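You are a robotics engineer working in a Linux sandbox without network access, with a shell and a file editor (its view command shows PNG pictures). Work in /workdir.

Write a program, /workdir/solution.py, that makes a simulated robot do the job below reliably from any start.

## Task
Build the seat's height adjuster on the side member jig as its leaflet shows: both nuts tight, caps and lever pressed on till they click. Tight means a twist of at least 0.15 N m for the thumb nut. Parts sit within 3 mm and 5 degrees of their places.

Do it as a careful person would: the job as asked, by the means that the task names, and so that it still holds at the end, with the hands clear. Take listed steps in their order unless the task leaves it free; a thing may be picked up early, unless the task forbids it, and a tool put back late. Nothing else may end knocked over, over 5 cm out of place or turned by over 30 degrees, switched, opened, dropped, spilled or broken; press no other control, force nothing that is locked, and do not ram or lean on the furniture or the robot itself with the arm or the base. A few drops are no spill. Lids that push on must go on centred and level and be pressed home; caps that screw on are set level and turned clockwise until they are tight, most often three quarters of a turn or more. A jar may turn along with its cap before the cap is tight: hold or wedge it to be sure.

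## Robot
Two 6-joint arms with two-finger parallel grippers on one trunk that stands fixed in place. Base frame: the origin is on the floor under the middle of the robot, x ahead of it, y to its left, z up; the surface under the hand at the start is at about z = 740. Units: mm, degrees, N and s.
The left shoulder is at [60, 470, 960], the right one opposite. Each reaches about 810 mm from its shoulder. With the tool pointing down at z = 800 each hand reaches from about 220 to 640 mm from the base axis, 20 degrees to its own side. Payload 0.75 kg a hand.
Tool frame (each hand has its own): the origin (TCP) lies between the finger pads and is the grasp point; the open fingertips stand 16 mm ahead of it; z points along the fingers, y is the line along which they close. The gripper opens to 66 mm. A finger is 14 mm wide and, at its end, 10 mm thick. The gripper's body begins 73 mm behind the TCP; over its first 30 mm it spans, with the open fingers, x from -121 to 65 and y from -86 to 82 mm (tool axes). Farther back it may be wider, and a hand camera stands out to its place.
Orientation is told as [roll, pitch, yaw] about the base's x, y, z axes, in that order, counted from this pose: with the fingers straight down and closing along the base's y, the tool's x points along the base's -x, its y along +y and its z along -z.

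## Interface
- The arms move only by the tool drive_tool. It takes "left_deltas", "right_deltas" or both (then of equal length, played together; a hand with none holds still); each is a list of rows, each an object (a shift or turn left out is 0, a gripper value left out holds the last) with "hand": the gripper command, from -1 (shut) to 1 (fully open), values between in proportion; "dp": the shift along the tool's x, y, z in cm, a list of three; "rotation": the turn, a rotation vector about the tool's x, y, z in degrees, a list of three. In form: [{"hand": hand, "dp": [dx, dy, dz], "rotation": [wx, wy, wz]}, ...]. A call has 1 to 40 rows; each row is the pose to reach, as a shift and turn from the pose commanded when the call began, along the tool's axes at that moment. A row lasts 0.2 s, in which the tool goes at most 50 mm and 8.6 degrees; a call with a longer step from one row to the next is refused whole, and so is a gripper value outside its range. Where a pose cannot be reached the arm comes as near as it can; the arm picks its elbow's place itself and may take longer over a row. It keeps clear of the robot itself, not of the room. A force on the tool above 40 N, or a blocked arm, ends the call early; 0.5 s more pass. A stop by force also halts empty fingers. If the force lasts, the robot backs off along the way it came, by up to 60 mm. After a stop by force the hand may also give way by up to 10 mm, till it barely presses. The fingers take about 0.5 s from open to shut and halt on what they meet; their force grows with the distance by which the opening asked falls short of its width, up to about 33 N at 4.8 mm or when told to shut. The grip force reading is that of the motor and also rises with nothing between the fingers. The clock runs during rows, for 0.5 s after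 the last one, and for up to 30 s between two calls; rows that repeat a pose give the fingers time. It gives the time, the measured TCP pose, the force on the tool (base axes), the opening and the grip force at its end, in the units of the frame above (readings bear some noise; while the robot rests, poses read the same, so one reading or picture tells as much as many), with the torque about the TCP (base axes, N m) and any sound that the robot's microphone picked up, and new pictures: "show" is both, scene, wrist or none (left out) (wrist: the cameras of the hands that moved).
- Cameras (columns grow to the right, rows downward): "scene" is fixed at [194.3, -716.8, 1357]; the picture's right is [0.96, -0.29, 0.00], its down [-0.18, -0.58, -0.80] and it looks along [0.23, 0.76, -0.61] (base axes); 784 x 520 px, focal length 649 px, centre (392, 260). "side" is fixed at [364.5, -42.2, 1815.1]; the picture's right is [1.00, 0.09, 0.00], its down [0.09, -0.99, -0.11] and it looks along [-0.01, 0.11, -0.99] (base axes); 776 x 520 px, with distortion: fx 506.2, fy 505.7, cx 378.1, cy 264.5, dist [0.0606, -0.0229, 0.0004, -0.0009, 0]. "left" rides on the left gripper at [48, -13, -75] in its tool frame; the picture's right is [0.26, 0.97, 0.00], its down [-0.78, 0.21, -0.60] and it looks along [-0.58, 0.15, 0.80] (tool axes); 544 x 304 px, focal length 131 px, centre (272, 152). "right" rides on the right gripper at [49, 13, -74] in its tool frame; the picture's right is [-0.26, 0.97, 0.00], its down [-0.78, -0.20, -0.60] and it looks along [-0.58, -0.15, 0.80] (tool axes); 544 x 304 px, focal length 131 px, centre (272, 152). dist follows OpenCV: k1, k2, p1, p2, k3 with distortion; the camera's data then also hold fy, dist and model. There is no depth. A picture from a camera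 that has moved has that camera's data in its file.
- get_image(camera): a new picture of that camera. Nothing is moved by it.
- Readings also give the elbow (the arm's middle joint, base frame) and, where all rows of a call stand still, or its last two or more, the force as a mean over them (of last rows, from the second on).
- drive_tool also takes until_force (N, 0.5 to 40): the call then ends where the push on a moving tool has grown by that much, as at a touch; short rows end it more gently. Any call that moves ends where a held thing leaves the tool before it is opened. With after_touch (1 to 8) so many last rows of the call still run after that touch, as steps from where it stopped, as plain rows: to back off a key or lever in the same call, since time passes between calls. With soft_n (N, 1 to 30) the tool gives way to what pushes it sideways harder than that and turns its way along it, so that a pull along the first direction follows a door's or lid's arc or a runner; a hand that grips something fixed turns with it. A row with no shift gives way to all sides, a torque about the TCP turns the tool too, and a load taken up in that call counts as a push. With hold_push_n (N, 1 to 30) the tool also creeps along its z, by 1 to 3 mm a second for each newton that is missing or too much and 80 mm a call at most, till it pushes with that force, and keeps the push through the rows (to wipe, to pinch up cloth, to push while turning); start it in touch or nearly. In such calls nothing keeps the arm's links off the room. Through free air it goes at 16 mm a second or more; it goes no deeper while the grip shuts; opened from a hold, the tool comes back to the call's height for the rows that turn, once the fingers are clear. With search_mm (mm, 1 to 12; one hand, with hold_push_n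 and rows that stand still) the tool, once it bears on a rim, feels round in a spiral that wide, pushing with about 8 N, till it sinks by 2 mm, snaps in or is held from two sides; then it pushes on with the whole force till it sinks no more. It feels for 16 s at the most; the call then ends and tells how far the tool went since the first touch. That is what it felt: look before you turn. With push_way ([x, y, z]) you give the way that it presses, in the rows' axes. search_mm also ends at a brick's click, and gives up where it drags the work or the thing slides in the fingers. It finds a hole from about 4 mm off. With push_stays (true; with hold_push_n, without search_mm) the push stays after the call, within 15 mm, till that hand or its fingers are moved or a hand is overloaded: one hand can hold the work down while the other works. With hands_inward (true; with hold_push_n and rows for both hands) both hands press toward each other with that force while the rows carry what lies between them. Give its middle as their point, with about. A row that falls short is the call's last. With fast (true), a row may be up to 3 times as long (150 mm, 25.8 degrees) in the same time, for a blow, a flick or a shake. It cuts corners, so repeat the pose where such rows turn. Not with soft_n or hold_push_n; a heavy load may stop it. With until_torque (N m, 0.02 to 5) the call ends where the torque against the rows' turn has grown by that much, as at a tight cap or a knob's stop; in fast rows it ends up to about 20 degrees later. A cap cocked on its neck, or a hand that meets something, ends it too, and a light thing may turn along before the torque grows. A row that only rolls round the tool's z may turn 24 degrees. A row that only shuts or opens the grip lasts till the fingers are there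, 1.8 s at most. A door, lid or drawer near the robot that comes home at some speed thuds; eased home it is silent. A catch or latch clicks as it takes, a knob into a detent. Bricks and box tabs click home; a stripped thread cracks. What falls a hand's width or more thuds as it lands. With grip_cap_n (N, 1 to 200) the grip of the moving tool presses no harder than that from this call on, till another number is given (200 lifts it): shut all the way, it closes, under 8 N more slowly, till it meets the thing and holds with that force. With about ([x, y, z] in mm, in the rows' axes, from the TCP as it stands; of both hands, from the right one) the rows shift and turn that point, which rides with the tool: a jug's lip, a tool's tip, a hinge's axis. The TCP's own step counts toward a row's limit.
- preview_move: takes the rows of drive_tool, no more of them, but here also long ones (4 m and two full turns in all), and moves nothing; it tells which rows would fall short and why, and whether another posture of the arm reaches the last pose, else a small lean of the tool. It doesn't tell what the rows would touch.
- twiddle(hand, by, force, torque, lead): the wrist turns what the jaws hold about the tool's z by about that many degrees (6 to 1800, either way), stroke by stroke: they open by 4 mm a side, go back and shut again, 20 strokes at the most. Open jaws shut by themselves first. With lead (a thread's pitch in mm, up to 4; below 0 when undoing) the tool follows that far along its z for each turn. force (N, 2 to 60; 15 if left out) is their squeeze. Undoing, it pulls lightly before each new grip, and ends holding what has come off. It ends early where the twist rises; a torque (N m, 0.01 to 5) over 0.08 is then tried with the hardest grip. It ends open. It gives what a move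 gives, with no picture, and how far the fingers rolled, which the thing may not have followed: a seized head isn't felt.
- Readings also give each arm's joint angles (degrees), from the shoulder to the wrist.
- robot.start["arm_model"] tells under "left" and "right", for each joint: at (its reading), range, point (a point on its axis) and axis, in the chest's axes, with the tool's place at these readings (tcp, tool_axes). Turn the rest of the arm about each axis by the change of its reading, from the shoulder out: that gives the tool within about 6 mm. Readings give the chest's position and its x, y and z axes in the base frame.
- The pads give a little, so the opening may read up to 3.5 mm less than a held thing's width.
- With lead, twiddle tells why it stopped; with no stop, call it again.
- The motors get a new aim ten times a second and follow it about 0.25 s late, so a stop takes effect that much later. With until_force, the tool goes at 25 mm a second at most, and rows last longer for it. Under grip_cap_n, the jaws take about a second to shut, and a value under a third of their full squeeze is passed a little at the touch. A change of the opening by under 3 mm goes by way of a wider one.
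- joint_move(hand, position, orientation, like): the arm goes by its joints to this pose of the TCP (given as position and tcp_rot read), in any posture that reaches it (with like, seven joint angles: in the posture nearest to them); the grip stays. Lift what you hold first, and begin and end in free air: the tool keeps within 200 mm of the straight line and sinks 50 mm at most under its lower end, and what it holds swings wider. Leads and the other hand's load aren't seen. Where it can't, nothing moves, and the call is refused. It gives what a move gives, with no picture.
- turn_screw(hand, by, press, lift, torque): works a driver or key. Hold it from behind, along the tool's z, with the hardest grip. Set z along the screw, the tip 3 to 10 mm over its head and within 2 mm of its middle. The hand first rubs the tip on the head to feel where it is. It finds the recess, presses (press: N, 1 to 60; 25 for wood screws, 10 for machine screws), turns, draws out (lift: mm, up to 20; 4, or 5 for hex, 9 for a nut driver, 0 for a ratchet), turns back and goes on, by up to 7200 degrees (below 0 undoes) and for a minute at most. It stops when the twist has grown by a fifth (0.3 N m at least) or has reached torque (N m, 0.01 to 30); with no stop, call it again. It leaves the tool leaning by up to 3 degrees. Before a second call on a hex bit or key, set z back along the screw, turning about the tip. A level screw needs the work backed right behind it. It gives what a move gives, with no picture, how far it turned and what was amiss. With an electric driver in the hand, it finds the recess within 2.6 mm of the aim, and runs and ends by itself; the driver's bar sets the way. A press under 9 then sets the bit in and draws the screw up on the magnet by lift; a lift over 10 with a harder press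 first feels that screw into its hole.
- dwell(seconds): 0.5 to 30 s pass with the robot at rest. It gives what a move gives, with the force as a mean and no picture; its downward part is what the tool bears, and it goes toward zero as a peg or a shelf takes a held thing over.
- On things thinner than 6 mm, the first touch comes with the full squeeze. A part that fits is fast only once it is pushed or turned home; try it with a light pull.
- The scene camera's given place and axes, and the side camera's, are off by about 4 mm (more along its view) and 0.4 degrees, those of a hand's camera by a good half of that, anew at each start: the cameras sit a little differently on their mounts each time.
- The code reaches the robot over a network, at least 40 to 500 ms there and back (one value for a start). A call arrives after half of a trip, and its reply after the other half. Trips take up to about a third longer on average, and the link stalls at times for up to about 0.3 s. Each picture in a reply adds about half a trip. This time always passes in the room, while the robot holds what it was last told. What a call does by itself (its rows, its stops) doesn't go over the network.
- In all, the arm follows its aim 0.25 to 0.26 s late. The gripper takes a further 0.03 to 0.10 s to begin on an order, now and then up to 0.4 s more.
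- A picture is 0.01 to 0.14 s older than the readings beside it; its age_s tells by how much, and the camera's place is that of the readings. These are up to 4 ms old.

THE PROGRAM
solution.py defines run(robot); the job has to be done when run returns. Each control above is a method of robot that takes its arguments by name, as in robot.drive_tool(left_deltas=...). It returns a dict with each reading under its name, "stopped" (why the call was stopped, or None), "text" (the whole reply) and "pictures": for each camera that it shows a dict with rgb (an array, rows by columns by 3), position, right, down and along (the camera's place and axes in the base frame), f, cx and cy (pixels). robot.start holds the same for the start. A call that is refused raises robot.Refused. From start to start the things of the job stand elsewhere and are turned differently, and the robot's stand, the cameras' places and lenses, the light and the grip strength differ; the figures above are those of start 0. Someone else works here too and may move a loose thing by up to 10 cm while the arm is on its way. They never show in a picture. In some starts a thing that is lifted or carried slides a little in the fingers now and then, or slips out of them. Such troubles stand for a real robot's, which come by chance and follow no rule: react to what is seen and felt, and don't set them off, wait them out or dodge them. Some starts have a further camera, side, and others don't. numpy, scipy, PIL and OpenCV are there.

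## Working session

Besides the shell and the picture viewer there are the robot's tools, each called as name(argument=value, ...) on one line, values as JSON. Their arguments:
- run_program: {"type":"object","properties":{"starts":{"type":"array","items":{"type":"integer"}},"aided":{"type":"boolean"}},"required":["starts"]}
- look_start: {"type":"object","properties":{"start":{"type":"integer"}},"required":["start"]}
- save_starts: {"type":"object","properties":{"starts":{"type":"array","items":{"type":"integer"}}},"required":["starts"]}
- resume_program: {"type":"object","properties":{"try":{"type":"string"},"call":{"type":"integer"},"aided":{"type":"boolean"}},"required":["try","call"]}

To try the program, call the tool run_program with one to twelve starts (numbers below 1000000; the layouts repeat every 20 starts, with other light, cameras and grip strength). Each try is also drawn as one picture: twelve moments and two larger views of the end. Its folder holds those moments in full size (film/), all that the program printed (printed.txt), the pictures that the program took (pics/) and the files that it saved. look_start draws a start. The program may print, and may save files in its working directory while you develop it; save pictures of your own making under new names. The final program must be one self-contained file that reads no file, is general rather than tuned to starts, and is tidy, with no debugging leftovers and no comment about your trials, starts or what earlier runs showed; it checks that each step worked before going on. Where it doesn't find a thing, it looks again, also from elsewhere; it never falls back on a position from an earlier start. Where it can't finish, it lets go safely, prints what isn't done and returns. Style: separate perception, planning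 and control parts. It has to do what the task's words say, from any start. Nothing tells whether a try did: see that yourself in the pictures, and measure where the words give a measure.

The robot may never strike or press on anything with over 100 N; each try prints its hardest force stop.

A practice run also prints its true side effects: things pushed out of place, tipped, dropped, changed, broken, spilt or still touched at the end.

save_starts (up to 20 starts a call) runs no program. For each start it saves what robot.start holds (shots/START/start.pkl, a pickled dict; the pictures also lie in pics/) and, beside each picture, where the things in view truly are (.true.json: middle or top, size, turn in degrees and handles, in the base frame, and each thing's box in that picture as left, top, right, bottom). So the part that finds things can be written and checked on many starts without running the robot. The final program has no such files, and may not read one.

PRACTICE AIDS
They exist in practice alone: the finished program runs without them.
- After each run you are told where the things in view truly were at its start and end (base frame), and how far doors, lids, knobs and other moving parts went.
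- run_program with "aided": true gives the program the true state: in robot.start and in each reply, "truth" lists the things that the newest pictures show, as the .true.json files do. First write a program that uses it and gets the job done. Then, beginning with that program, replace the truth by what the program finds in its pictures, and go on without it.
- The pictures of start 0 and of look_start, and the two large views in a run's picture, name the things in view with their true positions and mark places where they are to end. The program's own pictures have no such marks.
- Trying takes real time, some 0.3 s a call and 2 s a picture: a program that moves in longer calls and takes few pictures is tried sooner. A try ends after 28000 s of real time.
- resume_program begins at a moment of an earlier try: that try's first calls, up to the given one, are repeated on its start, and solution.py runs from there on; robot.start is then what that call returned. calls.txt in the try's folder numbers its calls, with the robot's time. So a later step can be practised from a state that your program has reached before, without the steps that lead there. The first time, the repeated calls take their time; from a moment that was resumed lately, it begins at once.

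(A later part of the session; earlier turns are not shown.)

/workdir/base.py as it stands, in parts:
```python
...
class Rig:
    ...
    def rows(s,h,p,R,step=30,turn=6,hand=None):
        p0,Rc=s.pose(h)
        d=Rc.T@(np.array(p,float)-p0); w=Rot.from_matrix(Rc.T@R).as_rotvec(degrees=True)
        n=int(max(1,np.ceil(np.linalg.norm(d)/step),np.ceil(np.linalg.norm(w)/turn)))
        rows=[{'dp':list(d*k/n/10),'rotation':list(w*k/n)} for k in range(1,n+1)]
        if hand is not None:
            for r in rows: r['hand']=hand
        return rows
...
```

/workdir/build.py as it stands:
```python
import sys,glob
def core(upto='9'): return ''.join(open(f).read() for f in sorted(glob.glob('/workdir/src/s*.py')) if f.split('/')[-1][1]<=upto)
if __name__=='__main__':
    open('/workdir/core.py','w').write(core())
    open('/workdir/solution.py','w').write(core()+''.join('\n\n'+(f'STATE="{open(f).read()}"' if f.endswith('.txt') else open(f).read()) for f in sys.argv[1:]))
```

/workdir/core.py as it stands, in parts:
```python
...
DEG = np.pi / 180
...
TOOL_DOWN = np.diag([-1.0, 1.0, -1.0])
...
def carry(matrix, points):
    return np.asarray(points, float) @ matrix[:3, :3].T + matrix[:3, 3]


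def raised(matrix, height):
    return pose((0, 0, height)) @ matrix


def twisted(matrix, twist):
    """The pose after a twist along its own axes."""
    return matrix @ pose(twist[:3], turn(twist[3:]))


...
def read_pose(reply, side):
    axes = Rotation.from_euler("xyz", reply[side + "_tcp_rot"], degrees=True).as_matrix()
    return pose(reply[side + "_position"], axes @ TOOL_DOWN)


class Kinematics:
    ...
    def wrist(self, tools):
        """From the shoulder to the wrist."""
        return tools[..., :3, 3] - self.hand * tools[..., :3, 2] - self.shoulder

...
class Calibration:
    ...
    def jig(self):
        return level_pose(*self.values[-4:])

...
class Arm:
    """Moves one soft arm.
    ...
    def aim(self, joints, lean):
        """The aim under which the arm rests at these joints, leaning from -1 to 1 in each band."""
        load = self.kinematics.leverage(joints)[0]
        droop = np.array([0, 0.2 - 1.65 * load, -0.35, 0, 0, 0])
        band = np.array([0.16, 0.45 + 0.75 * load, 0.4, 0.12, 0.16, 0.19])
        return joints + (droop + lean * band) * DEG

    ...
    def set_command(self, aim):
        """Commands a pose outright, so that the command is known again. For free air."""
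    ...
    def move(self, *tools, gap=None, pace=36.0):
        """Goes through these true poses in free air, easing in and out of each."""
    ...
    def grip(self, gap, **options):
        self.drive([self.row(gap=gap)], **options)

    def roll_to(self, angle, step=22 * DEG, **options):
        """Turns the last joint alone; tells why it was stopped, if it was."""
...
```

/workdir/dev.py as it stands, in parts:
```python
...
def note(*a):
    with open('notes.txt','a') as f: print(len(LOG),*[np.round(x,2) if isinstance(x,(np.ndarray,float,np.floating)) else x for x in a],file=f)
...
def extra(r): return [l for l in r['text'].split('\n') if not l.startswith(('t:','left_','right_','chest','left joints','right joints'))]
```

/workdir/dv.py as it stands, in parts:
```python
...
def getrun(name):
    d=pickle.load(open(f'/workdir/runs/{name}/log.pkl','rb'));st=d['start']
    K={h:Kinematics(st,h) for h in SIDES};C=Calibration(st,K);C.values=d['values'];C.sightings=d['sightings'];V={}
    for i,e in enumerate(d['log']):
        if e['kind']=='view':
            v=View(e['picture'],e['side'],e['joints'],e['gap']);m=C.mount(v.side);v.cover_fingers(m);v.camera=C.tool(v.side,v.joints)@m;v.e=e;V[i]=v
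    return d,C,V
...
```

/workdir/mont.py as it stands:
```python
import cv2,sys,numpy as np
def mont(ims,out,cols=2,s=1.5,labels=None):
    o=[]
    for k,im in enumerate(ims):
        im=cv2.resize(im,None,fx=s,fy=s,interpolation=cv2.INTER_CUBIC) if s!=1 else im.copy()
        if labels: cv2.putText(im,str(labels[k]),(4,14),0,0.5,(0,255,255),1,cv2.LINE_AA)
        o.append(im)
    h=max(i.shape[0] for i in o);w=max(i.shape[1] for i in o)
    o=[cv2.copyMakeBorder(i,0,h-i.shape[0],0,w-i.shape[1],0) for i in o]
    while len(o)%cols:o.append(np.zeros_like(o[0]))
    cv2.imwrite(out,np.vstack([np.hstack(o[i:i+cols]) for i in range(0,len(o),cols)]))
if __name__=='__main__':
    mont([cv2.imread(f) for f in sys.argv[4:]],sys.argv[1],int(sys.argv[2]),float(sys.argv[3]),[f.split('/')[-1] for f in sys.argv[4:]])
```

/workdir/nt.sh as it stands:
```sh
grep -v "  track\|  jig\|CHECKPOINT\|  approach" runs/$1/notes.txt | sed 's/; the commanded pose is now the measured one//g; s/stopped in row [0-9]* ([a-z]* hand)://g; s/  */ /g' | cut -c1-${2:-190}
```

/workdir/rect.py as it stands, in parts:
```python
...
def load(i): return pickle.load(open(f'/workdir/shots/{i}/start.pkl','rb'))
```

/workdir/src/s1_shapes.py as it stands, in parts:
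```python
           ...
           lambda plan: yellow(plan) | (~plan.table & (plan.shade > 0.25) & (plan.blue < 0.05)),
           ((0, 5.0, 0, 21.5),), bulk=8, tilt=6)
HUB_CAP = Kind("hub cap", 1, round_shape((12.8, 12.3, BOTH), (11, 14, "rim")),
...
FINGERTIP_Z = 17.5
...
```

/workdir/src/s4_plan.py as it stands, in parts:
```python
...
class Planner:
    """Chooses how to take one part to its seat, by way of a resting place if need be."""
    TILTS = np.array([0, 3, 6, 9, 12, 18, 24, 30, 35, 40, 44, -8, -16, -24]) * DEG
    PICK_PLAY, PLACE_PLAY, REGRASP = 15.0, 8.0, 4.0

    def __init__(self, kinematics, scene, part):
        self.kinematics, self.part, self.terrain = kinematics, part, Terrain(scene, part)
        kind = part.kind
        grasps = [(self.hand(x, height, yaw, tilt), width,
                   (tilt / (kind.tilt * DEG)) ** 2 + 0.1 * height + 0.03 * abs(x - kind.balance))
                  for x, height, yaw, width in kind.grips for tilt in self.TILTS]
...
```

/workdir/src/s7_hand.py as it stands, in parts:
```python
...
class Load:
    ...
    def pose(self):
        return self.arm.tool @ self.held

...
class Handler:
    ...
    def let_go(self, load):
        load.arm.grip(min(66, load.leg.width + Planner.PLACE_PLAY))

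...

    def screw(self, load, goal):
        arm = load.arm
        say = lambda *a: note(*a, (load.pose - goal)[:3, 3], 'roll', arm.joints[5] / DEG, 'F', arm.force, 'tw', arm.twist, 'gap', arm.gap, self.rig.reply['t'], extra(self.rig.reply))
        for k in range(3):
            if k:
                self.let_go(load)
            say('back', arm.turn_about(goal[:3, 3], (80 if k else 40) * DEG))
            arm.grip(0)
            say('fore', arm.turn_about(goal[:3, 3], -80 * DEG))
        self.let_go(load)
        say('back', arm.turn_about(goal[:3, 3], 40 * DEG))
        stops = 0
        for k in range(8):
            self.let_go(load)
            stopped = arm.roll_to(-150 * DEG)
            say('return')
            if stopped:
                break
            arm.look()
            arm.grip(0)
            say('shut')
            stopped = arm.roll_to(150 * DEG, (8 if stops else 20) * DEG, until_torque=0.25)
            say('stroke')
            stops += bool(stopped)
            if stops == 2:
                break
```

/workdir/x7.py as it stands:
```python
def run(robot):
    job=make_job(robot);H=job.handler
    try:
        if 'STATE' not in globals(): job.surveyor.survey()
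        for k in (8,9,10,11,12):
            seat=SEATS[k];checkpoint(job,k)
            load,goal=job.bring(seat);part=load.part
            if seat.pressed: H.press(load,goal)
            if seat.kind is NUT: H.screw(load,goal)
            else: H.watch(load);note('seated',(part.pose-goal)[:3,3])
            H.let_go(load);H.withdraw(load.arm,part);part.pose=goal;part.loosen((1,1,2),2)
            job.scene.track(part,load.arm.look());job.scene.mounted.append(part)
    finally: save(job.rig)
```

```bash
cd /workdir && sh nt.sh 020_start0 230 | head -70; sh nt.sh 018_start0 400; sh nt.sh 019_start0 250
```

```text
0 nut on the far stud right cost 5.58 tilt 0.0 True
13 nut on the far stud left cost 1.08 tilt 3.0 False
23 jig 184 0.88 [ 0.08 -0.76 0.07]
23 miss [-1.27 2.26 19.43] [ 0.49 -2.35 0.1 ] held [ 1.85 -0.53 22.5 ]
25 entry [-0.22 -0.37 12.55]
26 in [-0.32 -0.21 10.77] wanted 5 [ 5.2 -6.7 15.3]
27 search [ 0.96 -1.71 7.72] [ 6.9 -7.6 6.6] 457.0 ['the left tool went since the first touch: [1.5, -1.3, -2.9]', ' it sank and bears again, or is held from two sides']
28 down [ 1.35 -1.87 7.29] [ 2.3 -2.7 18.8] []
28 [434.44 52.77 824.79]
29 roll 150 149.19 [429.24 55.68 823.49] [-0.9 2.6 15.1] [0.23, 0.08, 0.05] 20.1 460.5 []
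31 roll -150 -149.97 [432.02 53.74 820.05] [-4.4 4.1 1.3] [0.07, 0.12, 0.04] 29.0 465.4 []
34 roll 150 149.47 [432.92 54.66 818.04] [ 3.2 -2.6 10.2] [0.54, 0.24, 0.01] 20.1 469.9 []
37 roll -150 -149.38 [433.66 54.36 812.97] [-3.6 5.7 0.9] [-0.15, -0.06, 0.02] 29.0 474.8 []
40 roll 150 149.14 [433.25 54.54 812.98] [ 0.7 -0.6 10.9] [0.41, 0.35, 0.16] 20.2 480.3 []
43 roll -150 33.28 [439.52 74.42 805.48] [-0.8 0.7 0.4] [0.07, 0.07, -0.01] 30.6 483.8 ['stops so far: 1, the hardest at 40 N', ' the force on the tool passed its limit at 40 N (the readings are from after the stop)']
46 roll 150 149.17 [445.56 71.39 803.45] [ 7.5 -5.1 11. ] [0.03, 0.28, 0.07] 0.0 486.8 ['stops so far: 1, the hardest at 40 N']
49 roll -150 0.28 [431.16 83.3 798.98] [ 1.5 -1.4 3.2] [0.15, 0.26, -0.11] 29.6 490.4 ['stops so far: 2, the hardest at 72 N', ' the force on the tool passed its limit at 72 N (the readings are from after the stop)']
52 roll 150 148.68 [441.19 81.48 797.62] [13.6 -8.3 10. ] [-0.21, 0.3, 0.15] 0.1 493.5 ['stops so far: 2, the hardest at 72 N']
55 roll -150 144.82 [441.26 94.22 800.04] [ 7.2 -7.9 -0.5] [0.18, 0.21, 0.01] 24.8 495.7 ['stops so far: 3, the hardest at 72 N', ' the force on the tool passed its limit at 47 N (the readings are from after the stop)']
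58 roll 150 149.39 [442.78 93.49 799.58] [ 5.4 -5.4 0.4] [0.18, 0.15, 0.01] 0.0 497.7 ['stops so far: 3, the hardest at 72 N']
61 roll -150 -149.71 [442.78 93.66 799.9 ] [ 5.2 -4.8 2.1] [0.13, 0.12, 0.01] 29.1 502.3 ['stops so far: 3, the hardest at 72 N']
64 roll 150 148.79 [448.37 95.23 783.67] [-5.7 7.4 4.4] [-0.23, -0.13, 0.06] 0.0 506.9 ['stops so far: 3, the hardest at 72 N']
67 roll -150 3.37 [441.04 102.61 784.14] [ 5.7 -4. 6.6] [-0.59, 0.18, -0.25] 28.8 510.4 ['stops so far: 4, the hardest at 72 N', ' the force on the tool passed its limit at 52 N (the readings are from after the stop)']
70 roll 150 148.92 [447.52 100.99 783.79] [ 3.8 -2.1 3.8] [-0.09, -0.03, 0.04] 0.1 513.6 ['stops so far: 4, the hardest at 72 N']
73 roll -150 -148.72 [441.97 101.59 783.49] [-7.9 8.5 9.8] [-0.13, 0.03, -0.14] 29.4 518.4 ['stops so far: 4, the hardest at 72 N']
76 roll 150 149.03 [447.72 100.99 783.69] [ 9.2 -7.7 6.4] [0.02, 0.18, 0.11] 0.1 523.0 ['stops so far: 4, the hardest at 72 N']
79 roll -150 -51.82 [436.9 106.7 786.31] [0.1 4.3 4.8] [-0.46, 0.23, 0.01] 27.9 527.0 ['stops so far: 5, the hardest at 72 N', ' the force on the tool passed its limit at 48 N (the readings are from after the stop)']
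82 roll 150 148.93 [441.48 104.59 784.27] [ 4.9 -2.6 3.8] [0.07, 0.16, 0.08] 0.0 530.6 ['stops so far: 5, the hardest at 72 N']
85 roll -150 -40.69 [427.46 106.86 786.3 ] [ 3.4 -3.1 -1.3] [0.1, 0.15, 0.06] 26.6 534.6 ['stops so far: 6, the hardest at 72 N', ' the force on the tool passed its limit at 56 N (the readings are from after the stop)']
88 roll 150 149.41 [431.16 107.31 784.57] [0.1 1.7 3.5] [-0.06, -0.04, 0.04] 0.0 538.2 ['stops so far: 6, the hardest at 72 N']
91 wall 118.17 t 539.3
0 nut on the far stud right cost 5.58 tilt 0.0 True
13 nut on the far stud left cost 1.08 tilt 3.0 False
23 jig 187 0.88 [ 0.07 -0.74 0.01]
23 miss [-0.36 2.43 19.72] [-0.25 -0.08 0.3 ] held [ 1.52 -0.32 22.78]
24 entry [-0.16 0.22 13.22]
25 in [0.34 0.06 8.32] wanted 5 [ 2.5 -1.7 12. ]
26 down [ 0.61 -0.17 8.01] [ 0.2 0.1 18.9] []
27 seated [ 0.83 -0.37 7.99] held [ 1.22 -0.31 22.81]
28 twiddle [ 1.83 -0.64 8.01] [-0.1 0.9 0. ] 485.3 20.4 [-49.62 60.48 46.51 3.7 70.26 175.13] ['fingers rolled: 206.0', 'strokes: 6', 'stopped: the arm has no room for the strokes']
33 wall 60.96 t 488.8
0 [322.39 7.58 840.49]
1 roll 150 149.17 [323.91 6.07 819.38] [ 1.1 -3.9 3.2] [0.23, 0.1, 0.05] 0.0 441.7 []
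3 roll -150 -149.45 [322.82 6.95 814.16] [ 1.9 -3.8 2.3] [0.19, 0.13, 0.0] 28.9 446.1 []
6 roll 150 149.51 [324.82 6.6 781.36] [-4.2 7.2 2.8] [0.19, 0.09, 0.01] 0.2 450.7 []
9 roll -150 71.99 [336.5 11.67 780.67] [-0.5 2.1 -3.3] [0.13, -0.05, -0.15] 28.0 458.3 ['stops so far: 1', ' the arm was blocked (hand on something outside)']
12 roll 150 149.83 [337.38 9.95 779.01] [-5. 8.9 4. ] [0.04, 0.07, 0.02] 0.0 460.9 ['stops so far: 1']
15 roll -150 60.39 [337.87 3.08 778.22] [ 4. -3. 0.6] [0.16, -0.06, 0.15] 26.8 468.6 ['stops so far: 2', ' the arm was blocked (hand on something outside)']
18 roll 150 149.17 [338.3 3.38 774.55] [-4. 6.9 2.5] [0.18, 0.16, 0.04] 0.0 471.5 ['stops so far: 2']
21 roll -150 38.35 [339.53 -9.84 774.91] [ 2.9 -5.2 0.9] [-0.23, -0.01, 0.27] 27.4 475.1 ['stops so far: 3', ' the arm was blocked (hand on something outside)']
24 roll 150 149.59 [339.24 -9.38 768.07] [-7.8 12.3 6.6] [0.19, 0.07, -0.01] 0.0 478.3 ['stops so far: 3']
27 roll -150 -148.75 [340.06 -12.58 770.77] [-2.8 3. 5.7] [0.28, 0.37, -0.26] 27.7 482.9 ['stops so far: 3']
30 roll 150 148.99 [341.28 -12.72 768.51] [-3.1 1.1 6.1] [-0.05, 0.09, 0.07] 0.2 488.3 ['stops so far: 3']
33 roll -150 64.3 [341.85 -7.49 770.65] [ 2.7 -5.8 4.5] [-0.03, 0.32, 0.46] 27.9 491.3 ['stops so far: 4', ' the arm was blocked (hand on something outside)']
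36 roll 150 149.71 [344.15 -9.21 769.28] [-6.2 10.4 2.7] [-0.07, -0.05, -0.01] 0.0 494.0 ['stops so far: 4']
39 roll -150 -148.77 [340.01 -12.34 771.19] [-5.4 5.4 3.5] [0.23, 0.13, -0.3] 28.0 498.7 ['stops so far: 4']
42 roll 150 149.53 [344.59 -13.11 768.28] [-0.1 -3. 5.5] [-0.07, 0.03, 0.06] 0.0 503.6 ['stops so far: 4']
45 roll -150 72.13 [343.41 -5.28 770.88] [-2.2 4.8 1. ] [-0.13, -0.05, 0.01] 27.8 511.3 ['stops so far: 5', ' the arm was blocked (hand on something outside)']
48 roll 150 149.75 [346.27 -7.68 768.92] [-5.5 10.5 2.9] [0.2, 0.02, -0.01] 0.3 513.9 ['stops so far: 5']
51 roll -150 66.57 [342.53 -6.27 771.15] [-0.4 2.1 3.6] [-0.29, -0.05, 0.12] 27.8 521.5 ['stops so far: 6', ' the arm was blocked (hand on something outside)']
54 roll 150 149.35 [343.4 -7.04 768.75] [-6. 10.7 3.6] [0.23, 0.07, 0.08] 0.2 524.1 ['stops so far: 6']
57 wall 89.8 t 528.9
```

```bash
cd /workdir && python3 - <<'E'
import re
s=open('src/s7_hand.py').read()
i=s.index('    def screw(self')
s=s[:i]+'''    def screw(self, load, goal):
        arm = load.arm
        level, tilt = arm.joints[5], np.arccos(-arm.tool[2, 2])
        hub = np.array([0, 0, FINGERTIP_Z - 6])
        def say(*a):
            tr = [(t['centre'][2], t['yaw'], t['tilt']) for t in self.rig.robot.get_image(camera=arm.side).get('truth', []) if t['name'] == 'thumb nut' and np.hypot(*(t['centre'][:2] - goal[:2, 3])) < 15] if a[0] != 'shut' else ''
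            NCALL[0] += a[0] != 'shut'
            note(*a, carry(arm.tool, hub) - goal[:3, 3], 'roll', round(arm.joints[5] / DEG), 'F', arm.force, 'tw', arm.twist, 'gap', arm.gap, self.rig.reply['t'], tr, extra(self.rig.reply))
        say('start', 'span', np.linalg.norm(arm.kinematics.wrist(arm.tool)))
        stops = 0
        for k in range(14):
            half = 50 * DEG if tilt > 7 * DEG and k < 4 else 150 * DEG
            middle = level if half < 90 * DEG else 0
            if k:
                self.let_go(load)
                joints = arm.joints
                tool = arm.tool
                place = raised(goal, 6 + 4.5 + 16 * np.sin(tilt) + max(0, 4 - k))[:3, 3]
                tool = pose(place - carry(tool, hub)) @ tool
                if arm.command is None:
                    arm.set_command(arm.aim(joints, 0))
                    say('set')
                if np.linalg.norm((place - carry(arm.tool, hub)) / (1, 1, 1.5)) > 1.2:
                    arm.move(tool, pace=7)
                if arm.roll_to(middle - half):
                    say('RETURN STOPPED')
                    break
                say('return')
                arm.grip(0)
            stopped = arm.roll_to(middle + half, (8 if stops else 20) * DEG, until_torque=0.25)
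            say('stroke')
            stops += bool(stopped)
            if stops == 3:
                break
'''
open('src/s7_hand.py','w').write(s)
s=open('src/s4_plan.py').read()
s=s.replace("TILTS = np.array([0, 3, 6, 9, 12, 18, 24,","TILTS = np.array([0, 3, 6, 9, 12, 15, 18, 24,")
open('src/s4_plan.py','w').write(s)
s=open('src/s1_shapes.py').read()
s=s.replace("bulk=8, tilt=6)","bulk=8, tilt=9)")
open('src/s1_shapes.py','w').write(s)
E
sed -i 's/for k in (8,9,10,11,12)/for k in (8,9,10)/' x7.py; python3 build.py dev.py x7.py; python3 t10.py 3 4 14 15 16 18
```

```text
3 -35 pi:l0tr0 pi:l3 to:l37/35mr18 fr:l12 re:l0tr0 re:l3 re:l0tr0 re:l0 ra:r12 th:r12 th:r3 he:r18 hu:r9 q5 41 9s
4 -187 pi:r0 pi:l0tr6 to:r13/12 fr:l35tr3 re:r12 re:l0tr6 re:r18 re:l24 ra:r3 th:r0 th:r0 he:r0 hu:r0 q5 29 8s
14 15 pi:l0tr6 pi:l3 to:l41/40mr18 fr:l16 re:r6 re:l0 re:l24 re:l0 ra:r30ml18 th:r18 th:r9 he:r0tl12 hu:r18 q5 41 12s
15 14 pi:l0tr6 pi:l0 to:FAIL fr:l16 re:l0tr6 re:l0 re:l24 re:l0 ra:r24 th:r18 th:r9 he:r0tl12 hu:r18 q5 44 12s
16 11 pi:l0tr6 pi:l0 to:l40mr15 fr:l3 re:l0tr6 re:l0 re:l24 re:l0 ra:r12tr16 th:l15 th:r9 he:r24 hu:r18 q5 46 13s
18 5 pi:l3mr6 pi:l0 to:l41/40mr15 fr:l9 re:r12 re:l0 re:r9 re:l0 ra:r18 th:r15 th:r24 he:r24 hu:r15 q5 38 9s
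```

run_program(starts=[4,16], aided=true)

```text
start 4: the program ran to its end; ended at 363 s after 229 calls; force stops 0; side effects: none; picture: runs/022_start4/film.png
truly, at the start (base frame, mm): pivot bush middle [346.0, 144.0, 745.0], turned -152.0 degrees; pivot bush middle [315.0, -20.0, 745.0], turned -9.0 degrees; front link middle [571.0, 21.0, 755.0], turned -85.0 degrees; toothed link middle [586.0, -158.0, 755.0], turned -85.0 degrees; ratchet unit middle [591.0, -346.0, 760.0], turned 80.0 degrees; retaining cap middle [525.0, 152.0, 747.0], turned 94.0 degrees; retaining cap middle [366.0, 39.0, 747.0], turned -149.0 degrees; retaining cap middle [397.0, 131.0, 747.0], turned 19.0 degrees; retaining cap middle [325.0, 96.0, 747.0], turned 160.0 degrees; thumb nut middle [309.0, -106.0, 748.0], turned 40.0 degrees; thumb nut middle [362.0, -371.0, 748.0], turned -110.0 degrees; height lever middle [473.0, -496.0, 748.0], turned 14.0 degrees; hub cap middle [423.0, -392.0, 747.0], turned 177.0 degrees; link pad middle [580.0, -76.0, 746.0], turned -85.0 degrees
truly, at the end (base frame, mm): pivot bush middle [346.0, 144.0, 745.0], turned -152.0 degrees; pivot bush middle [315.0, -20.0, 745.0], turned -9.0 degrees; front link middle [571.0, 21.0, 755.0], turned -85.0 degrees; toothed link middle [586.0, -158.0, 755.0], turned -85.0 degrees; ratchet unit middle [450.0, -208.0, 786.0], turned -90.0 degrees; retaining cap middle [525.0, 152.0, 747.0], turned 94.0 degrees; retaining cap middle [366.0, 39.0, 747.0], turned -149.0 degrees; retaining cap middle [397.0, 131.0, 747.0], turned 19.0 degrees; retaining cap middle [325.0, 96.0, 747.0], turned 160.0 degrees; thumb nut middle [486.0, -196.0, 804.0], turned 16.0 degrees; thumb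 nut middle [414.0, -196.0, 804.0], turned -119.0 degrees; height lever middle [473.0, -496.0, 748.0], turned 14.0 degrees; hub cap middle [423.0, -392.0, 747.0], turned 177.0 degrees; link pad middle [580.0, -76.0, 746.0], turned -85.0 degrees; orange work shirt middle [567.0, 630.0, 742.0]; height adjuster leaflet middle [800.0, -104.0, 873.0], turned -82.0 degrees

start 16: the program ran to its end; ended at 453 s after 222 calls; force stops 3, the hardest at 57 N; side effects: none; picture: runs/022_start16/film.png
truly, at the start (base frame, mm): pivot bush middle [315.0, 124.0, 745.0], turned 29.0 degrees; pivot bush middle [308.0, 202.0, 745.0], turned 135.0 degrees; front link middle [574.0, 269.0, 755.0], turned -83.0 degrees; toothed link middle [595.0, 91.0, 755.0], turned -83.0 degrees; ratchet unit middle [580.0, -197.0, 760.0], turned 114.0 degrees; retaining cap middle [435.0, 223.0, 747.0], turned 93.0 degrees; retaining cap middle [413.0, 326.0, 747.0], turned 114.0 degrees; retaining cap middle [326.0, 291.0, 747.0], turned -45.0 degrees; retaining cap middle [364.0, 240.0, 747.0], turned 119.0 degrees; thumb nut middle [293.0, -55.0, 748.0], turned -10.0 degrees; thumb nut middle [308.0, -217.0, 748.0], turned 110.0 degrees; height lever middle [439.0, -327.0, 748.0], turned -89.0 degrees; hub cap middle [344.0, -333.0, 747.0], turned 29.0 degrees; link pad middle [586.0, 173.0, 746.0], turned -83.0 degrees
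truly, at the end (base frame, mm): pivot bush middle [315.0, 124.0, 745.0], turned 29.0 degrees; pivot bush middle [308.0, 202.0, 745.0], turned 135.0 degrees; front link middle [574.0, 269.0, 755.0], turned -83.0 degrees; toothed link middle [595.0, 91.0, 755.0], turned -83.0 degrees; ratchet unit middle [450.0, -7.0, 786.0], turned -90.0 degrees; retaining cap middle [435.0, 223.0, 747.0], turned 93.0 degrees; retaining cap middle [326.0, 291.0, 747.0], turned -45.0 degrees; retaining cap middle [364.0, 240.0, 747.0], turned 119.0 degrees; thumb nut middle [486.0, 4.0, 809.0], turned 142.0 degrees; thumb nut middle [414.0, 4.0, 804.0], turned 50.0 degrees; height lever middle [439.0, -327.0, 748.0], turned -89.0 degrees; hub cap middle [344.0, -333.0, 747.0], turned 29.0 degrees; link pad middle [586.0, 173.0, 746.0], turned -83.0 degrees; height adjuster leaflet middle [818.0, 86.0, 873.0], turned -90.0 degrees
```

```bash
cd /workdir && sh nt.sh 022_start4 170 | grep -v return| tail -n +7; sh nt.sh 022_start16 200 | tail -n +12
```

```text
60 nut on the far stud right cost 2.13 tilt 3.0 False
69 miss [ 0.12 0.04 19.29] [-0.01 0.24 0. ] held [ 1. 0.14 21.98]
70 entry [ 0.02 -0.3 13.39]
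71 in [-0.1 -0.2 8.22] [ 0.6 0.4 10.4]
71 down [-0.1 -0.2 8.22] [ 0.6 0.4 10.4] []
71 start span 495.85 [ 0.33 -0.11 18.74] roll 0 F [ 0.6 0.4 10.4] tw -0.05 gap 20.4 148.3 [(811.0, 39.0, 0)] []
72 stroke [-0.27 -0.53 17.64] roll 150 F [ 0.3 -0.5 9.7] tw 0.04 gap 20.4 150.8 [(811.0, -110.0, 0)] []
76 stroke [-0.63 -1.32 12.57] roll 149 F [-2.5 -1.5 2.4] tw 0.07 gap 20.4 160.5 [(810.0, -47.0, 0)] []
81 stroke [ 0.18 -0. 11.81] roll 149 F [-3. -2.2 1.8] tw 0.09 gap 19.9 171.1 [(809.0, 14.0, 0)] []
85 stroke [-0.14 -0.18 10.51] roll 149 F [-4.7 -5. -0.1] tw 0.03 gap 20.1 180.6 [(808.0, 74.0, 0)] []
89 stroke [-0.28 -0.91 10.03] roll 149 F [-4.1 -4.6 2.3] tw 0.07 gap 20.1 190.0 [(807.0, 134.0, 0)] []
93 stroke [0.29 0.21 8.92] roll 149 F [5.2 2.3 1.7] tw 0.05 gap 19.9 199.8 [(806.0, -166.0, 0)] []
98 stroke [-0.43 -0.5 12.2 ] roll 149 F [ 7.3 5.3 -1.7] tw 0.09 gap 20.0 210.3 [(805.0, -106.0, 0)] []
102 stroke [ 0.23 0.53 14.38] roll 149 F [ 3.8 1.2 -0.7] tw 0.28 gap 20.0 220.1 [(804.0, 16.0, 0)] []
107 stroke [-2.24 0.03 8.31] roll -143 F [-2.1 -1.1 -0.2] tw -0.09 gap 20.5 228.2 [(804.0, 35.0, 0)] [' the torque grew by the amount asked']
109 set [-2. -0.33 8.31] roll -145 F [-1.3 -0.5 -0.8] tw 0.01 gap 29.2 230.2 [(804.0, 35.0, 0)] []
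113 stroke [ 0.6 -0.89 13.02] roll -121 F [-1.2 -1.3 0.6] tw -0.16 gap 20.2 236.2 [(804.0, 19.0, 0)] [' the torque grew by the amount asked']
115 set [ 0.81 -0.91 13.03] roll -121 F [ 2.6 0.7 -0.8] tw 0.01 gap 29.2 238.3 [(804.0, 19.0, 0)] []
119 stroke [-1.58 -0.1 7.87] roll -146 F [-0.6 0.2 0.6] tw -0.17 gap 20.2 242.7 [(804.0, 16.0, 0)] [' the torque grew by the amount asked']
123 nut on the near stud right cost 0.5 tilt 0.0 False
132 miss [-0.82 0.09 18.97] [ 0.58 0.02 -0.13] held [ 0.08 0.06 21.68]
134 entry [-0.16 0.05 12.9 ]
135 in [-0.3 -0.78 8.33] [-1.8 -0.6 11. ]
135 down [-0.3 -0.78 8.33] [-1.8 -0.6 11. ] []
135 start span 451.02 [-0.14 -0.68 18.51] roll -10 F [-1.8 -0.6 11. ] tw -0.01 gap 20.0 270.2 [(811.0, -95.0, 0)] []
136 stroke [-0.36 -0.77 17.71] roll 149 F [-5.5 -4.3 6.6] tw 0.05 gap 20.0 272.6 [(811.0, 107.0, 0)] []
141 stroke [-0.36 -0.71 10.04] roll 149 F [-3.8 -3.5 -0.7] tw 0.02 gap 20.1 283.1 [(810.0, 169.0, 0)] []
146 stroke [ 0.12 0.83 14.23] roll 149 F [-4.2 -2.4 -5.5] tw 0.01 gap 20.0 293.8 [(809.0, -130.0, 0)] []
151 stroke [-0.19 -0.74 10.13] roll 149 F [ 0.1 -0.1 0.2] tw 0.03 gap 19.9 304.6 [(808.0, -69.0, 0)] []
155 stroke [-0.64 -0.94 9.05] roll 149 F [-1.5 -0.7 0.9] tw -0.01 gap 19.8 314.0 [(807.0, -9.0, 0)] []
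160 stroke [ 0.15 0.32 10.37] roll 149 F [1.5 0.2 2.3] tw -0.02 gap 20.0 324.5 [(806.0, 51.0, 0)] []
164 stroke [-0.05 0.1 10.08] roll 149 F [-1.6 -2.2 0.7] tw 0.05 gap 19.9 333.9 [(805.0, 111.0, 0)] []
169 stroke [-0.47 -1.11 10.75] roll 116 F [-2.8 -1.4 -0.4] tw -0.11 gap 20.3 344.8 [(804.0, -119.0, 0)] [' the torque grew by the amount asked']
171 set [-0.37 -1.01 10.85] roll 115 F [ 2.6 1.7 -0.2] tw 0.01 gap 29.4 346.8 [(804.0, -119.0, 0)] []
174 stroke [-0.08 -0.72 11.35] roll -129 F [-2.7 -2.3 0.1] tw -0.14 gap 20.1 353.2 [(804.0, -119.0, 0)] [' the torque grew by the amount asked']
176 set [ 0.02 -0.72 11.45] roll -129 F [ 1.8 2.3 -0.2] tw -0.04 gap 29.0 355.2 [(804.0, -119.0, 0)] []
179 stroke [ 0.12 -0.72 11.75] roll -128 F [-2.8 -2.5 -0.2] tw -0.15 gap 20.2 359.3 [(804.0, -119.0, 0)] [' the torque grew by the amount asked']
183 wall 269.04 t 362.7
83 SEARCH [ 0.22 -1.07 9.76] [-9.1 9.3 -3.2] 213.6 ['the left tool went since the first touch: [-0.2, 0.3, -2.5]', 'stops so far: 1, the hardest at 40 N', ' the force on the tool passed its limit at 4
84 down [ 0.69 -1.7 9.43] [-2.4 3.7 8.7] ['stops so far: 1, the hardest at 40 N']
84 start span 573.19 [ 1.8 -2.53 22.46] roll -3 F [-2.4 3.7 8.7] tw -0.01 gap 20.2 215.1 [(811.0, 60.0, 0)] ['stops so far: 1, the hardest at 40 N']
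85 stroke [-0.79 -3.77 21.91] roll 46 F [-3.8 2.3 10.4] tw 0.18 gap 21.8 217.3 [(811.0, 12.0, 0)] ['stops so far: 1, the hardest at 40 N']
87 set [-1.7 -3.11 22.31] roll 47 F [-3.6 3.2 -1. ] tw 0.03 gap 29.9 221.3 [(811.0, 12.0, 0)] ['stops so far: 1, the hardest at 40 N']
89 return [-0.27 0.83 17.19] roll -52 F [ 14.4 -15.6 -3.1] tw 0.02 gap 29.9 225.4 [(811.0, 12.0, 0)] ['stops so far: 1, the hardest at 40 N']
91 stroke [-0.49 0.31 18.17] roll 46 F [ 13.9 -15.1 -0.4] tw 0.11 gap 22.2 229.4 [(811.0, -79.0, 0)] ['stops so far: 1, the hardest at 40 N']
93 return [-0.57 0.72 18.69] roll -52 F [ 8.8 -8.3 -2.8] tw -0.02 gap 28.9 233.2 [(811.0, -79.0, 0)] ['stops so far: 1, the hardest at 40 N']
95 stroke [-1.1 0.19 20.57] roll 47 F [-5. 5.2 -3.9] tw 0.15 gap 22.0 237.1 [(811.0, -170.0, 0)] ['stops so far: 1, the hardest at 40 N']
98 return [ 1.74 -1. 15.39] roll -52 F [-2.7 2.2 2. ] tw -0.01 gap 29.6 242.5 [(811.0, -170.0, 0)] ['stops so far: 1, the hardest at 40 N']
100 stroke [ 0.54 -1.31 13.45] roll 46 F [ 1.6 -2.8 4.2] tw 0.13 gap 21.9 246.6 [(810.0, 101.0, 0)] ['stops so far: 1, the hardest at 40 N']
103 return [ 0.09 1.12 15.08] roll -149 F [ 11.4 -11. -3. ] tw 0.01 gap 28.9 253.0 [(810.0, 101.0, 0)] ['stops so far: 1, the hardest at 40 N']
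105 stroke [-1.74 0.44 17.27] roll 150 F [ 1.7 -3.4 -4.7] tw 0.05 gap 21.6 259.7 [(809.0, 144.0, 0)] ['stops so far: 1, the hardest at 40 N']
108 RETURN STOPPED [ 2.48 16.45 10.57] roll 22 F [ 2.1 -2.8 3.3] tw -0.08 gap 31.1 265.8 [(809.0, 140.0, 0)] ['stops so far: 2, the hardest at 49 N', ' the force on the tool passed its limit at 49 N (
112 nut on the near stud right cost 2.66 tilt 9.0 False
125 miss [-3.74 2.11 15.54] [-0.17 -0.33 0.21] held [ 3.1 -0.12 22.55]
130 entry [-0.37 0.27 11.85]
131 in [-0.2 -0.05 7.78] [-2.2 -3.4 10.2]
131 down [-0.2 -0.05 7.78] [-2.2 -3.4 10.2] ['stops so far: 2, the hardest at 49 N']
131 start span 562.29 [ 0.54 1.1 19.18] roll -6 F [-2.2 -3.4 10.2] tw 0.02 gap 20.2 315.9 [(811.0, 70.0, 0)] ['stops so far: 2, the hardest at 49 N']
132 stroke [ 0.94 -0.28 17.97] roll 43 F [-0.9 -2.5 5.4] tw 0.08 gap 21.5 317.9 [(811.0, 22.0, 0)] ['stops so far: 2, the hardest at 49 N']
134 return [-1.77 -2.52 11.24] roll -55 F [ -7.1 -10.3 2.1] tw 0.0 gap 29.5 321.6 [(811.0, 22.0, 0)] ['stops so far: 2, the hardest at 49 N']
136 stroke [-2.13 -0.5 10.17] roll 43 F [0.6 2.3 4.8] tw 0.09 gap 21.4 325.7 [(811.0, -86.0, 0)] ['stops so far: 2, the hardest at 49 N']
139 return [-2.28 -0.95 11.33] roll -55 F [-2.2 -1.5 2.8] tw 0.08 gap 29.3 331.2 [(811.0, -86.0, 0)] ['stops so far: 2, the hardest at 49 N']
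141 stroke [-1.01 -0.06 11.28] roll 43 F [-0.3 3. 2. ] tw 0.04 gap 21.2 335.0 [(811.0, 175.0, 0)] ['stops so far: 2, the hardest at 49 N']
144 return [-1.02 -0.71 11.35] roll -55 F [-3.7 -5.3 -0.4] tw -0.01 gap 29.4 340.5 [(811.0, 175.0, 0)] ['stops so far: 2, the hardest at 49 N']
146 stroke [-1.3 -0.22 11.74] roll 43 F [4.4 8.3 0.8] tw 0.06 gap 21.4 344.2 [(810.0, 80.0, 0)] ['stops so far: 2, the hardest at 49 N']
149 return [-2.68 -1.55 9.56] roll -148 F [ 1.3 6.2 10. ] tw -0.31 gap 29.8 350.8 [(810.0, 80.0, 0)] ['stops so far: 2, the hardest at 49 N']
151 stroke [-0.32 -1.58 9.12] roll 150 F [-0.6 -1.5 3.7] tw 0.05 gap 20.3 357.0 [(809.0, 128.0, 0)] ['stops so far: 2, the hardest at 49 N']
154 return [ 0.05 0.91 14.39] roll -149 F [12.2 16.9 -3.1] tw -0.0 gap 29.2 364.3 [(809.0, 128.0, 0)] ['stops so far: 2, the hardest at 49 N']
156 stroke [-0.64 0.07 15.84] roll 150 F [-1.8 -1.8 -1.1] tw -0.04 gap 20.4 370.7 [(808.0, -173.0, 0)] ['stops so far: 2, the hardest at 49 N']
159 return [-4.97 0.43 8.72] roll -149 F [-5.4 -5.8 7.1] tw -0.15 gap 29.6 378.2 [(808.0, -173.0, 0)] ['stops so far: 2, the hardest at 49 N']
161 stroke [-0.49 -2.41 8.99] roll 149 F [-4.9 -7.5 2.8] tw -0.0 gap 20.3 384.5 [(807.0, -112.0, 0)] ['stops so far: 2, the hardest at 49 N']
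164 return [-2.95 0.32 11.78] roll -150 F [ 4.6 6.9 -2.9] tw -0.01 gap 29.1 391.6 [(807.0, -112.0, 0)] ['stops so far: 2, the hardest at 49 N']
166 stroke [-0.97 -1.85 12.96] roll 149 F [1.4 1.4 0.1] tw 0.03 gap 20.5 398.1 [(806.0, -52.0, 0)] ['stops so far: 2, the hardest at 49 N']
168 return [-1.45 1.5 14.6 ] roll -149 F [11. 14.2 -2. ] tw 0.02 gap 29.1 403.8 [(806.0, -53.0, 0)] ['stops so far: 2, the hardest at 49 N']
170 stroke [-0.82 -0.58 15.22] roll 149 F [3.7 4.5 0. ] tw 0.02 gap 20.3 410.6 [(805.0, 9.0, 0)] ['stops so far: 2, the hardest at 49 N']
173 return [-1.29 0.84 10.25] roll -149 F [-0.3 1.6 2. ] tw 0.03 gap 29.0 417.7 [(805.0, 9.0, 0)] ['stops so far: 2, the hardest at 49 N']
175 stroke [-0.45 -1.21 9.07] roll 149 F [-6.1 -9.6 1.6] tw 0.09 gap 20.5 424.4 [(804.0, 68.0, 0)] ['stops so far: 2, the hardest at 49 N']
178 return [-0.8 0.67 14.52] roll -150 F [ 7.7 9.9 -3.2] tw -0.01 gap 29.3 431.7 [(804.0, 68.0, 0)] ['stops so far: 2, the hardest at 49 N']
180 stroke [-0.59 0.28 17. ] roll 149 F [ 5.9 6.5 -3.6] tw 0.17 gap 20.6 441.0 [(804.0, 50.0, 0)] ['stops so far: 2, the hardest at 49 N']
183 RETURN STOPPED [-15.14 -17. 0.26] roll -26 F [-5.8 -3.6 0.9] tw 0.03 gap 25.3 447.3 [(804.0, 50.0, 0)] ['stops so far: 3, the hardest at 57 N', ' the force on the tool passed its limit at 57 N (th
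187 wall 302.63 t 451.8
```

```bash
cd /workdir && cat > t20.py <<'E'
from dv import *
d,C,V=getrun(sys.argv[1]);lo,hi=int(sys.argv[2]),int(sys.argv[3]);side=sys.argv[4];K=C.kinematics[side]
cmd=None
for i,e in enumerate(d['log']):
    if e['kind']!='call':continue
    a=e['args'];r=e['reply'];rows=a.get(side+'_deltas')
    if e['control']=='joint_move' and a['hand']==side: cmd=pose(a['position'],Rotation.from_euler('xyz',a['orientation'],degrees=True).as_matrix()@TOOL_DOWN)
    elif rows and cmd is not None:
        cmd=twisted(cmd,np.r_[np.array(rows[-1]['dp'])*10,np.array(rows[-1]['rotation'])*DEG])
        if r['stopped'] or 'hold_push_n' in a: cmd=None
    if lo<=i+1<=hi:
        q=K.joints(read_pose(r,side));T=C.tool(side,q);A=Arm.__new__(Arm);A.kinematics=K
        lean=(K.joints(cmd)-A.aim(q,0))/(A.aim(q,1)-A.aim(q,0)) if cmd is not None else ''
        print(i+1,e['control'][:5],len(rows or []),'hub',np.round(carry(T,(0,0,11.5))-C.jig[:3,3],1),'cmdz',None if cmd is None else round(cmd[2,3],1),'q',np.round(q/DEG,1),'lean',np.round(lean,1) if cmd is not None else '','gap',r[side+'_finger_gap'])
E
python3 t20.py 022_start4 71 108 right; python3 t20.py 022_start16 97 108 left
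```

```text
71 drive 3 hub [65.8 -6.8 74. ] cmdz 823.5 q [33.  48.4 69.6  0.1 58.1 -0.1] lean [-0.9  1.1  1.5  0.6 -3.6  0.8] gap 20.4
72 drive 8 hub [65.2 -7.3 72.9] cmdz 823.5 q [ 33.   48.4  69.8   0.   58.  150.1] lean [-1.1  1.1  1.   1.6 -2.9  0.5] gap 20.4
73 drive 1 hub [64.8 -7.4 70.5] cmdz 823.5 q [ 32.9  48.7  69.7   0.2  58.  150. ] lean [-0.6  0.8  1.2 -0.4 -2.8  0.5] gap 29.3
74 drive 14 hub [64.4 -8.9 68.5] cmdz 823.5 q [  32.8   48.7   70.1    0.2   57.7 -149.3] lean [-0.   0.8  0.3  0.2 -1.1 -3.1] gap 29.3
75 drive 1 hub [63.9 -6.8 68.6] cmdz 823.5 q [  33.    48.8   70.     0.2   57.6 -149.6] lean [-1.3  0.7  0.5 -0.3 -0.5 -1.4] gap 20.4
76 drive 15 hub [64.8 -8.  67.8] cmdz 823.5 q [ 32.9  48.9  69.9   0.2  57.7 149. ] lean [-0.4  0.6  0.7  0.3 -0.6  4.1] gap 20.4
77 drive 1 hub [64.8 -8.3 67.8] cmdz 823.5 q [ 32.9  48.9  70.    0.1  57.6 149.7] lean [-0.3  0.6  0.6  0.7 -0.4  0.4] gap 28.9
78 drive 2 hub [64.8 -5.9 68.9] cmdz 823.5 q [ 33.2  49.1  69.4   0.   58.1 150.2] lean [-0.1  1.  -0.8  1.3  0.  -1.1] gap 28.9
79 drive 14 hub [65.5 -5.1 67.6] cmdz 823.5 q [  33.1   49.3   69.2    0.1   57.9 -149.7] lean [ 0.   0.8 -0.4  0.3  1.2 -2.8] gap 28.9
80 drive 1 hub [65.7 -6.9 67.8] cmdz 823.5 q [  33.    49.3   69.1    0.1   58.3 -150.2] lean [ 1.   0.8 -0.2  0.7 -1.   0. ] gap 20.1
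81 drive 16 hub [65.6 -6.7 67. ] cmdz 823.5 q [ 33.1  49.4  69.1  -0.1  58.3 149.2] lean [ 0.5  0.7  0.   2.3 -1.2  4. ] gap 19.9
82 drive 1 hub [65.4 -6.3 66.9] cmdz 823.5 q [ 33.1  49.5  69.   -0.   58.4 149.8] lean [ 0.3  0.6  0.2  1.8 -1.7  0.8] gap 29.2
83 drive 14 hub [65.6 -5.8 66.5] cmdz 823.5 q [  33.1   49.5   69.     0.    58.2 -149. ] lean [ 0.2  0.6  0.1  1.4 -0.4 -4.2] gap 29.2
84 drive 1 hub [65.8 -7.  66.4] cmdz 823.5 q [  33.    49.5   69.     0.    58.3 -149.9] lean [ 1.   0.6  0.1  1.3 -1.2  0.2] gap 19.9
85 drive 15 hub [65.3 -6.9 65.7] cmdz 823.5 q [ 33.   49.5  69.2   0.   58.2 149.3] lean [ 0.7  0.6 -0.3  1.5 -0.3  4. ] gap 20.1
86 drive 1 hub [65.1 -6.1 65.6] cmdz 823.5 q [ 33.1  49.6  69.    0.   58.3 150.2] lean [ 0.2  0.5  0.1  1.1 -1.  -1. ] gap 29.0
87 drive 14 hub [64.2 -5.3 66. ] cmdz 823.5 q [  33.2   49.6   69.     0.2   58.4 -149.8] lean [-0.2  0.6  0.1 -0.5 -1.7 -2.1] gap 29.0
88 drive 1 hub [64.8 -6.8 65.8] cmdz 823.5 q [  33.1   49.6   69.    -0.    58.5 -149.9] lean [ 0.3  0.5  0.2  1.9 -2.6 -1.4] gap 20.1
89 drive 15 hub [65.2 -7.6 65.3] cmdz 823.5 q [ 33.   49.6  69.1   0.   58.4 149. ] lean [ 1.1  0.5 -0.   1.5 -1.6  3.9] gap 20.1
90 drive 1 hub [65.1 -6.9 65. ] cmdz 823.5 q [ 33.   49.7  69.    0.1  58.3 149.6] lean [ 0.9  0.5  0.1  0.5 -1.3  0.9] gap 29.0
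91 drive 14 hub [65.9 -5.5 64.8] cmdz 823.5 q [  33.    49.7   69.1    0.2   57.8 -149.1] lean [ 0.6  0.5 -0.  -0.3  1.6 -3.8] gap 29.0
92 drive 1 hub [65.8 -7.  64.8] cmdz 823.5 q [  33.    49.7   69.1    0.1   58.  -149.8] lean [ 1.2  0.5 -0.2  0.5  0.6 -0.4] gap 20.1
93 drive 15 hub [65.7 -6.5 64.2] cmdz 823.5 q [ 33.1  49.8  69.1  -0.1  57.9 149.2] lean [ 0.4  0.4 -0.1  2.2  1.   4. ] gap 19.9
94 drive 1 hub [65.7 -6.4 64.1] cmdz 823.5 q [ 33.1  49.7  69.2  -0.1  57.8 150. ] lean [ 0.3  0.5 -0.4  2.2  1.9 -0.3] gap 29.1
95 drive 2 hub [64.8 -6.6 64.7] cmdz 841.2 q [ 33.   49.6  69.2   0.2  58.1 149.8] lean [ 0.4 -1.2 -0.  -1.1  0.7  0.4] gap 29.1
96 drive 14 hub [65.2 -5.8 67.5] cmdz 841.2 q [  33.2   49.3   69.2   -0.    58.1 -149.4] lean [-0.4 -0.9 -0.1  0.5  0.8 -2.9] gap 29.1
97 drive 1 hub [65.  -7.  67.6] cmdz 841.2 q [  33.    49.3   69.2    0.    58.4 -149.9] lean [ 0.4 -0.9 -0.1  0.1 -0.7  0. ] gap 20.0
98 drive 15 hub [65.  -7.2 67.4] cmdz 841.2 q [ 33.1  49.3  69.3  -0.1  58.2 149.2] lean [ 0.3 -0.9 -0.3  1.1  0.1  4. ] gap 20.0
99 drive 1 hub [64.9 -6.9 67.7] cmdz 841.2 q [ 33.   49.2  69.3   0.   58.2 149.8] lean [ 0.3 -0.9 -0.3  0.1  0.1  1.2] gap 29.1
100 drive 14 hub [65.2 -6.7 68.9] cmdz 841.2 q [  33.1   49.1   69.3   -0.    58.2 -149.2] lean [ 0.2 -0.7 -0.3  0.6  0.1 -3.2] gap 29.1
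101 drive 1 hub [65.3 -7.  69.1] cmdz 841.2 q [  33.1   49.1   69.3   -0.1   58.3 -149.6] lean [ 0.2 -0.7 -0.2  1.2 -0.5 -0.7] gap 19.9
102 drive 15 hub [65.7 -6.2 69.6] cmdz 841.2 q [ 33.1  49.   69.3  -0.1  58.1 148.7] lean [-0.1 -0.7 -0.3  1.   0.7  6.2] gap 20.0
103 drive 1 hub [65.8 -6.1 69.8] cmdz 841.2 q [ 33.1  49.   69.3  -0.1  58.  149.9] lean [-0.1 -0.7 -0.4  1.2  1.3 -0.3] gap 29.4
104 drive 3 hub [64.9 -6.9 66.9] cmdz 817.7 q [ 33.   49.1  69.8   0.2  57.5 149.5] lean [-0.   1.1  0.6 -1.3 -0.8  1.1] gap 29.4
105 drive 14 hub [63.4 -8.6 63.4] cmdz 817.7 q [  33.    49.4   70.     0.1   57.6 -149.3] lean [ 0.1  0.8  0.2 -0.3 -1.5 -2.6] gap 29.4
106 drive 1 hub [63.7 -7.1 63.4] cmdz 817.7 q [  33.1   49.5   69.8    0.1   57.5 -149.6] lean [-0.5  0.8  0.7 -0.8 -1.2 -0.8] gap 20.4
107 drive 15 hub [63.2 -6.7 63.5] cmdz None q [  33.2   49.5   69.8    0.    57.6 -143.3] lean  gap 20.5
108 drive 1 hub [63.4 -7.  63.4] cmdz None q [  33.2   49.5   69.8   -0.3   57.6 -144.9] lean  gap 29.2
97 drive 3 hub [67.  -7.5 70.6] cmdz 830.2 q [-47.   66.1  38.   -2.   58.9  47.6] lean [ 0.6  0.7  0.4  1.2 -3.  -1.2] gap 29.6
98 drive 5 hub [68.3 -8.2 71. ] cmdz 830.2 q [-47.   66.1  37.9  -1.8  58.6 -52.2] lean [ 0.6  0.7  0.6 -0.2 -1.2 -3.6] gap 29.6
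99 drive 1 hub [68.5 -7.7 70.7] cmdz 830.2 q [-46.9  66.2  37.8  -1.8  58.8 -52.8] lean [ 0.3  0.6  0.8 -0.3 -1.9 -0.4] gap 22.7
100 drive 6 hub [67.1 -8.5 69. ] cmdz 830.2 q [-46.9  66.2  38.1  -2.2  58.5  46.2] lean [ 0.4  0.6  0.1  3.2 -0.1  5.7] gap 21.9
101 drive 1 hub [68.  -8.7 69.9] cmdz 830.2 q [-46.9  66.2  38.1  -2.1  58.4  46.6] lean [0.4 0.6 0.2 2.4 0.6 3.9] gap 28.9
102 drive 2 hub [66.1 -6.4 69.7] cmdz 853.0 q [-46.9  65.6  39.1  -2.1  58.1  46.7] lean [ 0.3 -1.1  1.1  1.1 -2.4  0.6] gap 28.9
103 drive 9 hub [66.7 -6.  70.7] cmdz 853.0 q [ -46.9   65.4   39.4   -1.9   57.9 -149.3] lean [ 0.3 -0.9  0.4 -0.7 -0.9 -3.3] gap 28.9
104 drive 1 hub [66.3 -6.5 71. ] cmdz 853.0 q [ -47.    65.2   39.7   -2.    57.6 -149.8] lean [ 0.6 -0.8 -0.2 -0.4  0.6 -0.6] gap 22.0
105 drive 15 hub [64.8 -6.7 72.8] cmdz 853.0 q [-47.   65.   39.7  -2.1  58.  149.6] lean [ 1.1 -0.6 -0.2  0.3 -1.7  1.6] gap 21.6
106 drive 1 hub [66.1 -6.8 74.5] cmdz 853.0 q [-47.   65.1  39.3  -2.   58.2 149.9] lean [ 0.8 -0.7  0.7 -0.5 -3.1  0. ] gap 29.5
107 drive 3 hub [66.4 -6.5 69.5] cmdz 827.8 q [-46.9  65.6  39.3  -2.   57.9 150. ] lean [ 0.8  1.  -0.8 -0.5 -0.8 -0.5] gap 29.5
108 drive 14 hub [69.1  9.3 66.1] cmdz None q [-45.9  65.7  39.2  -1.4  60.7  22. ] lean  gap 31.1
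```

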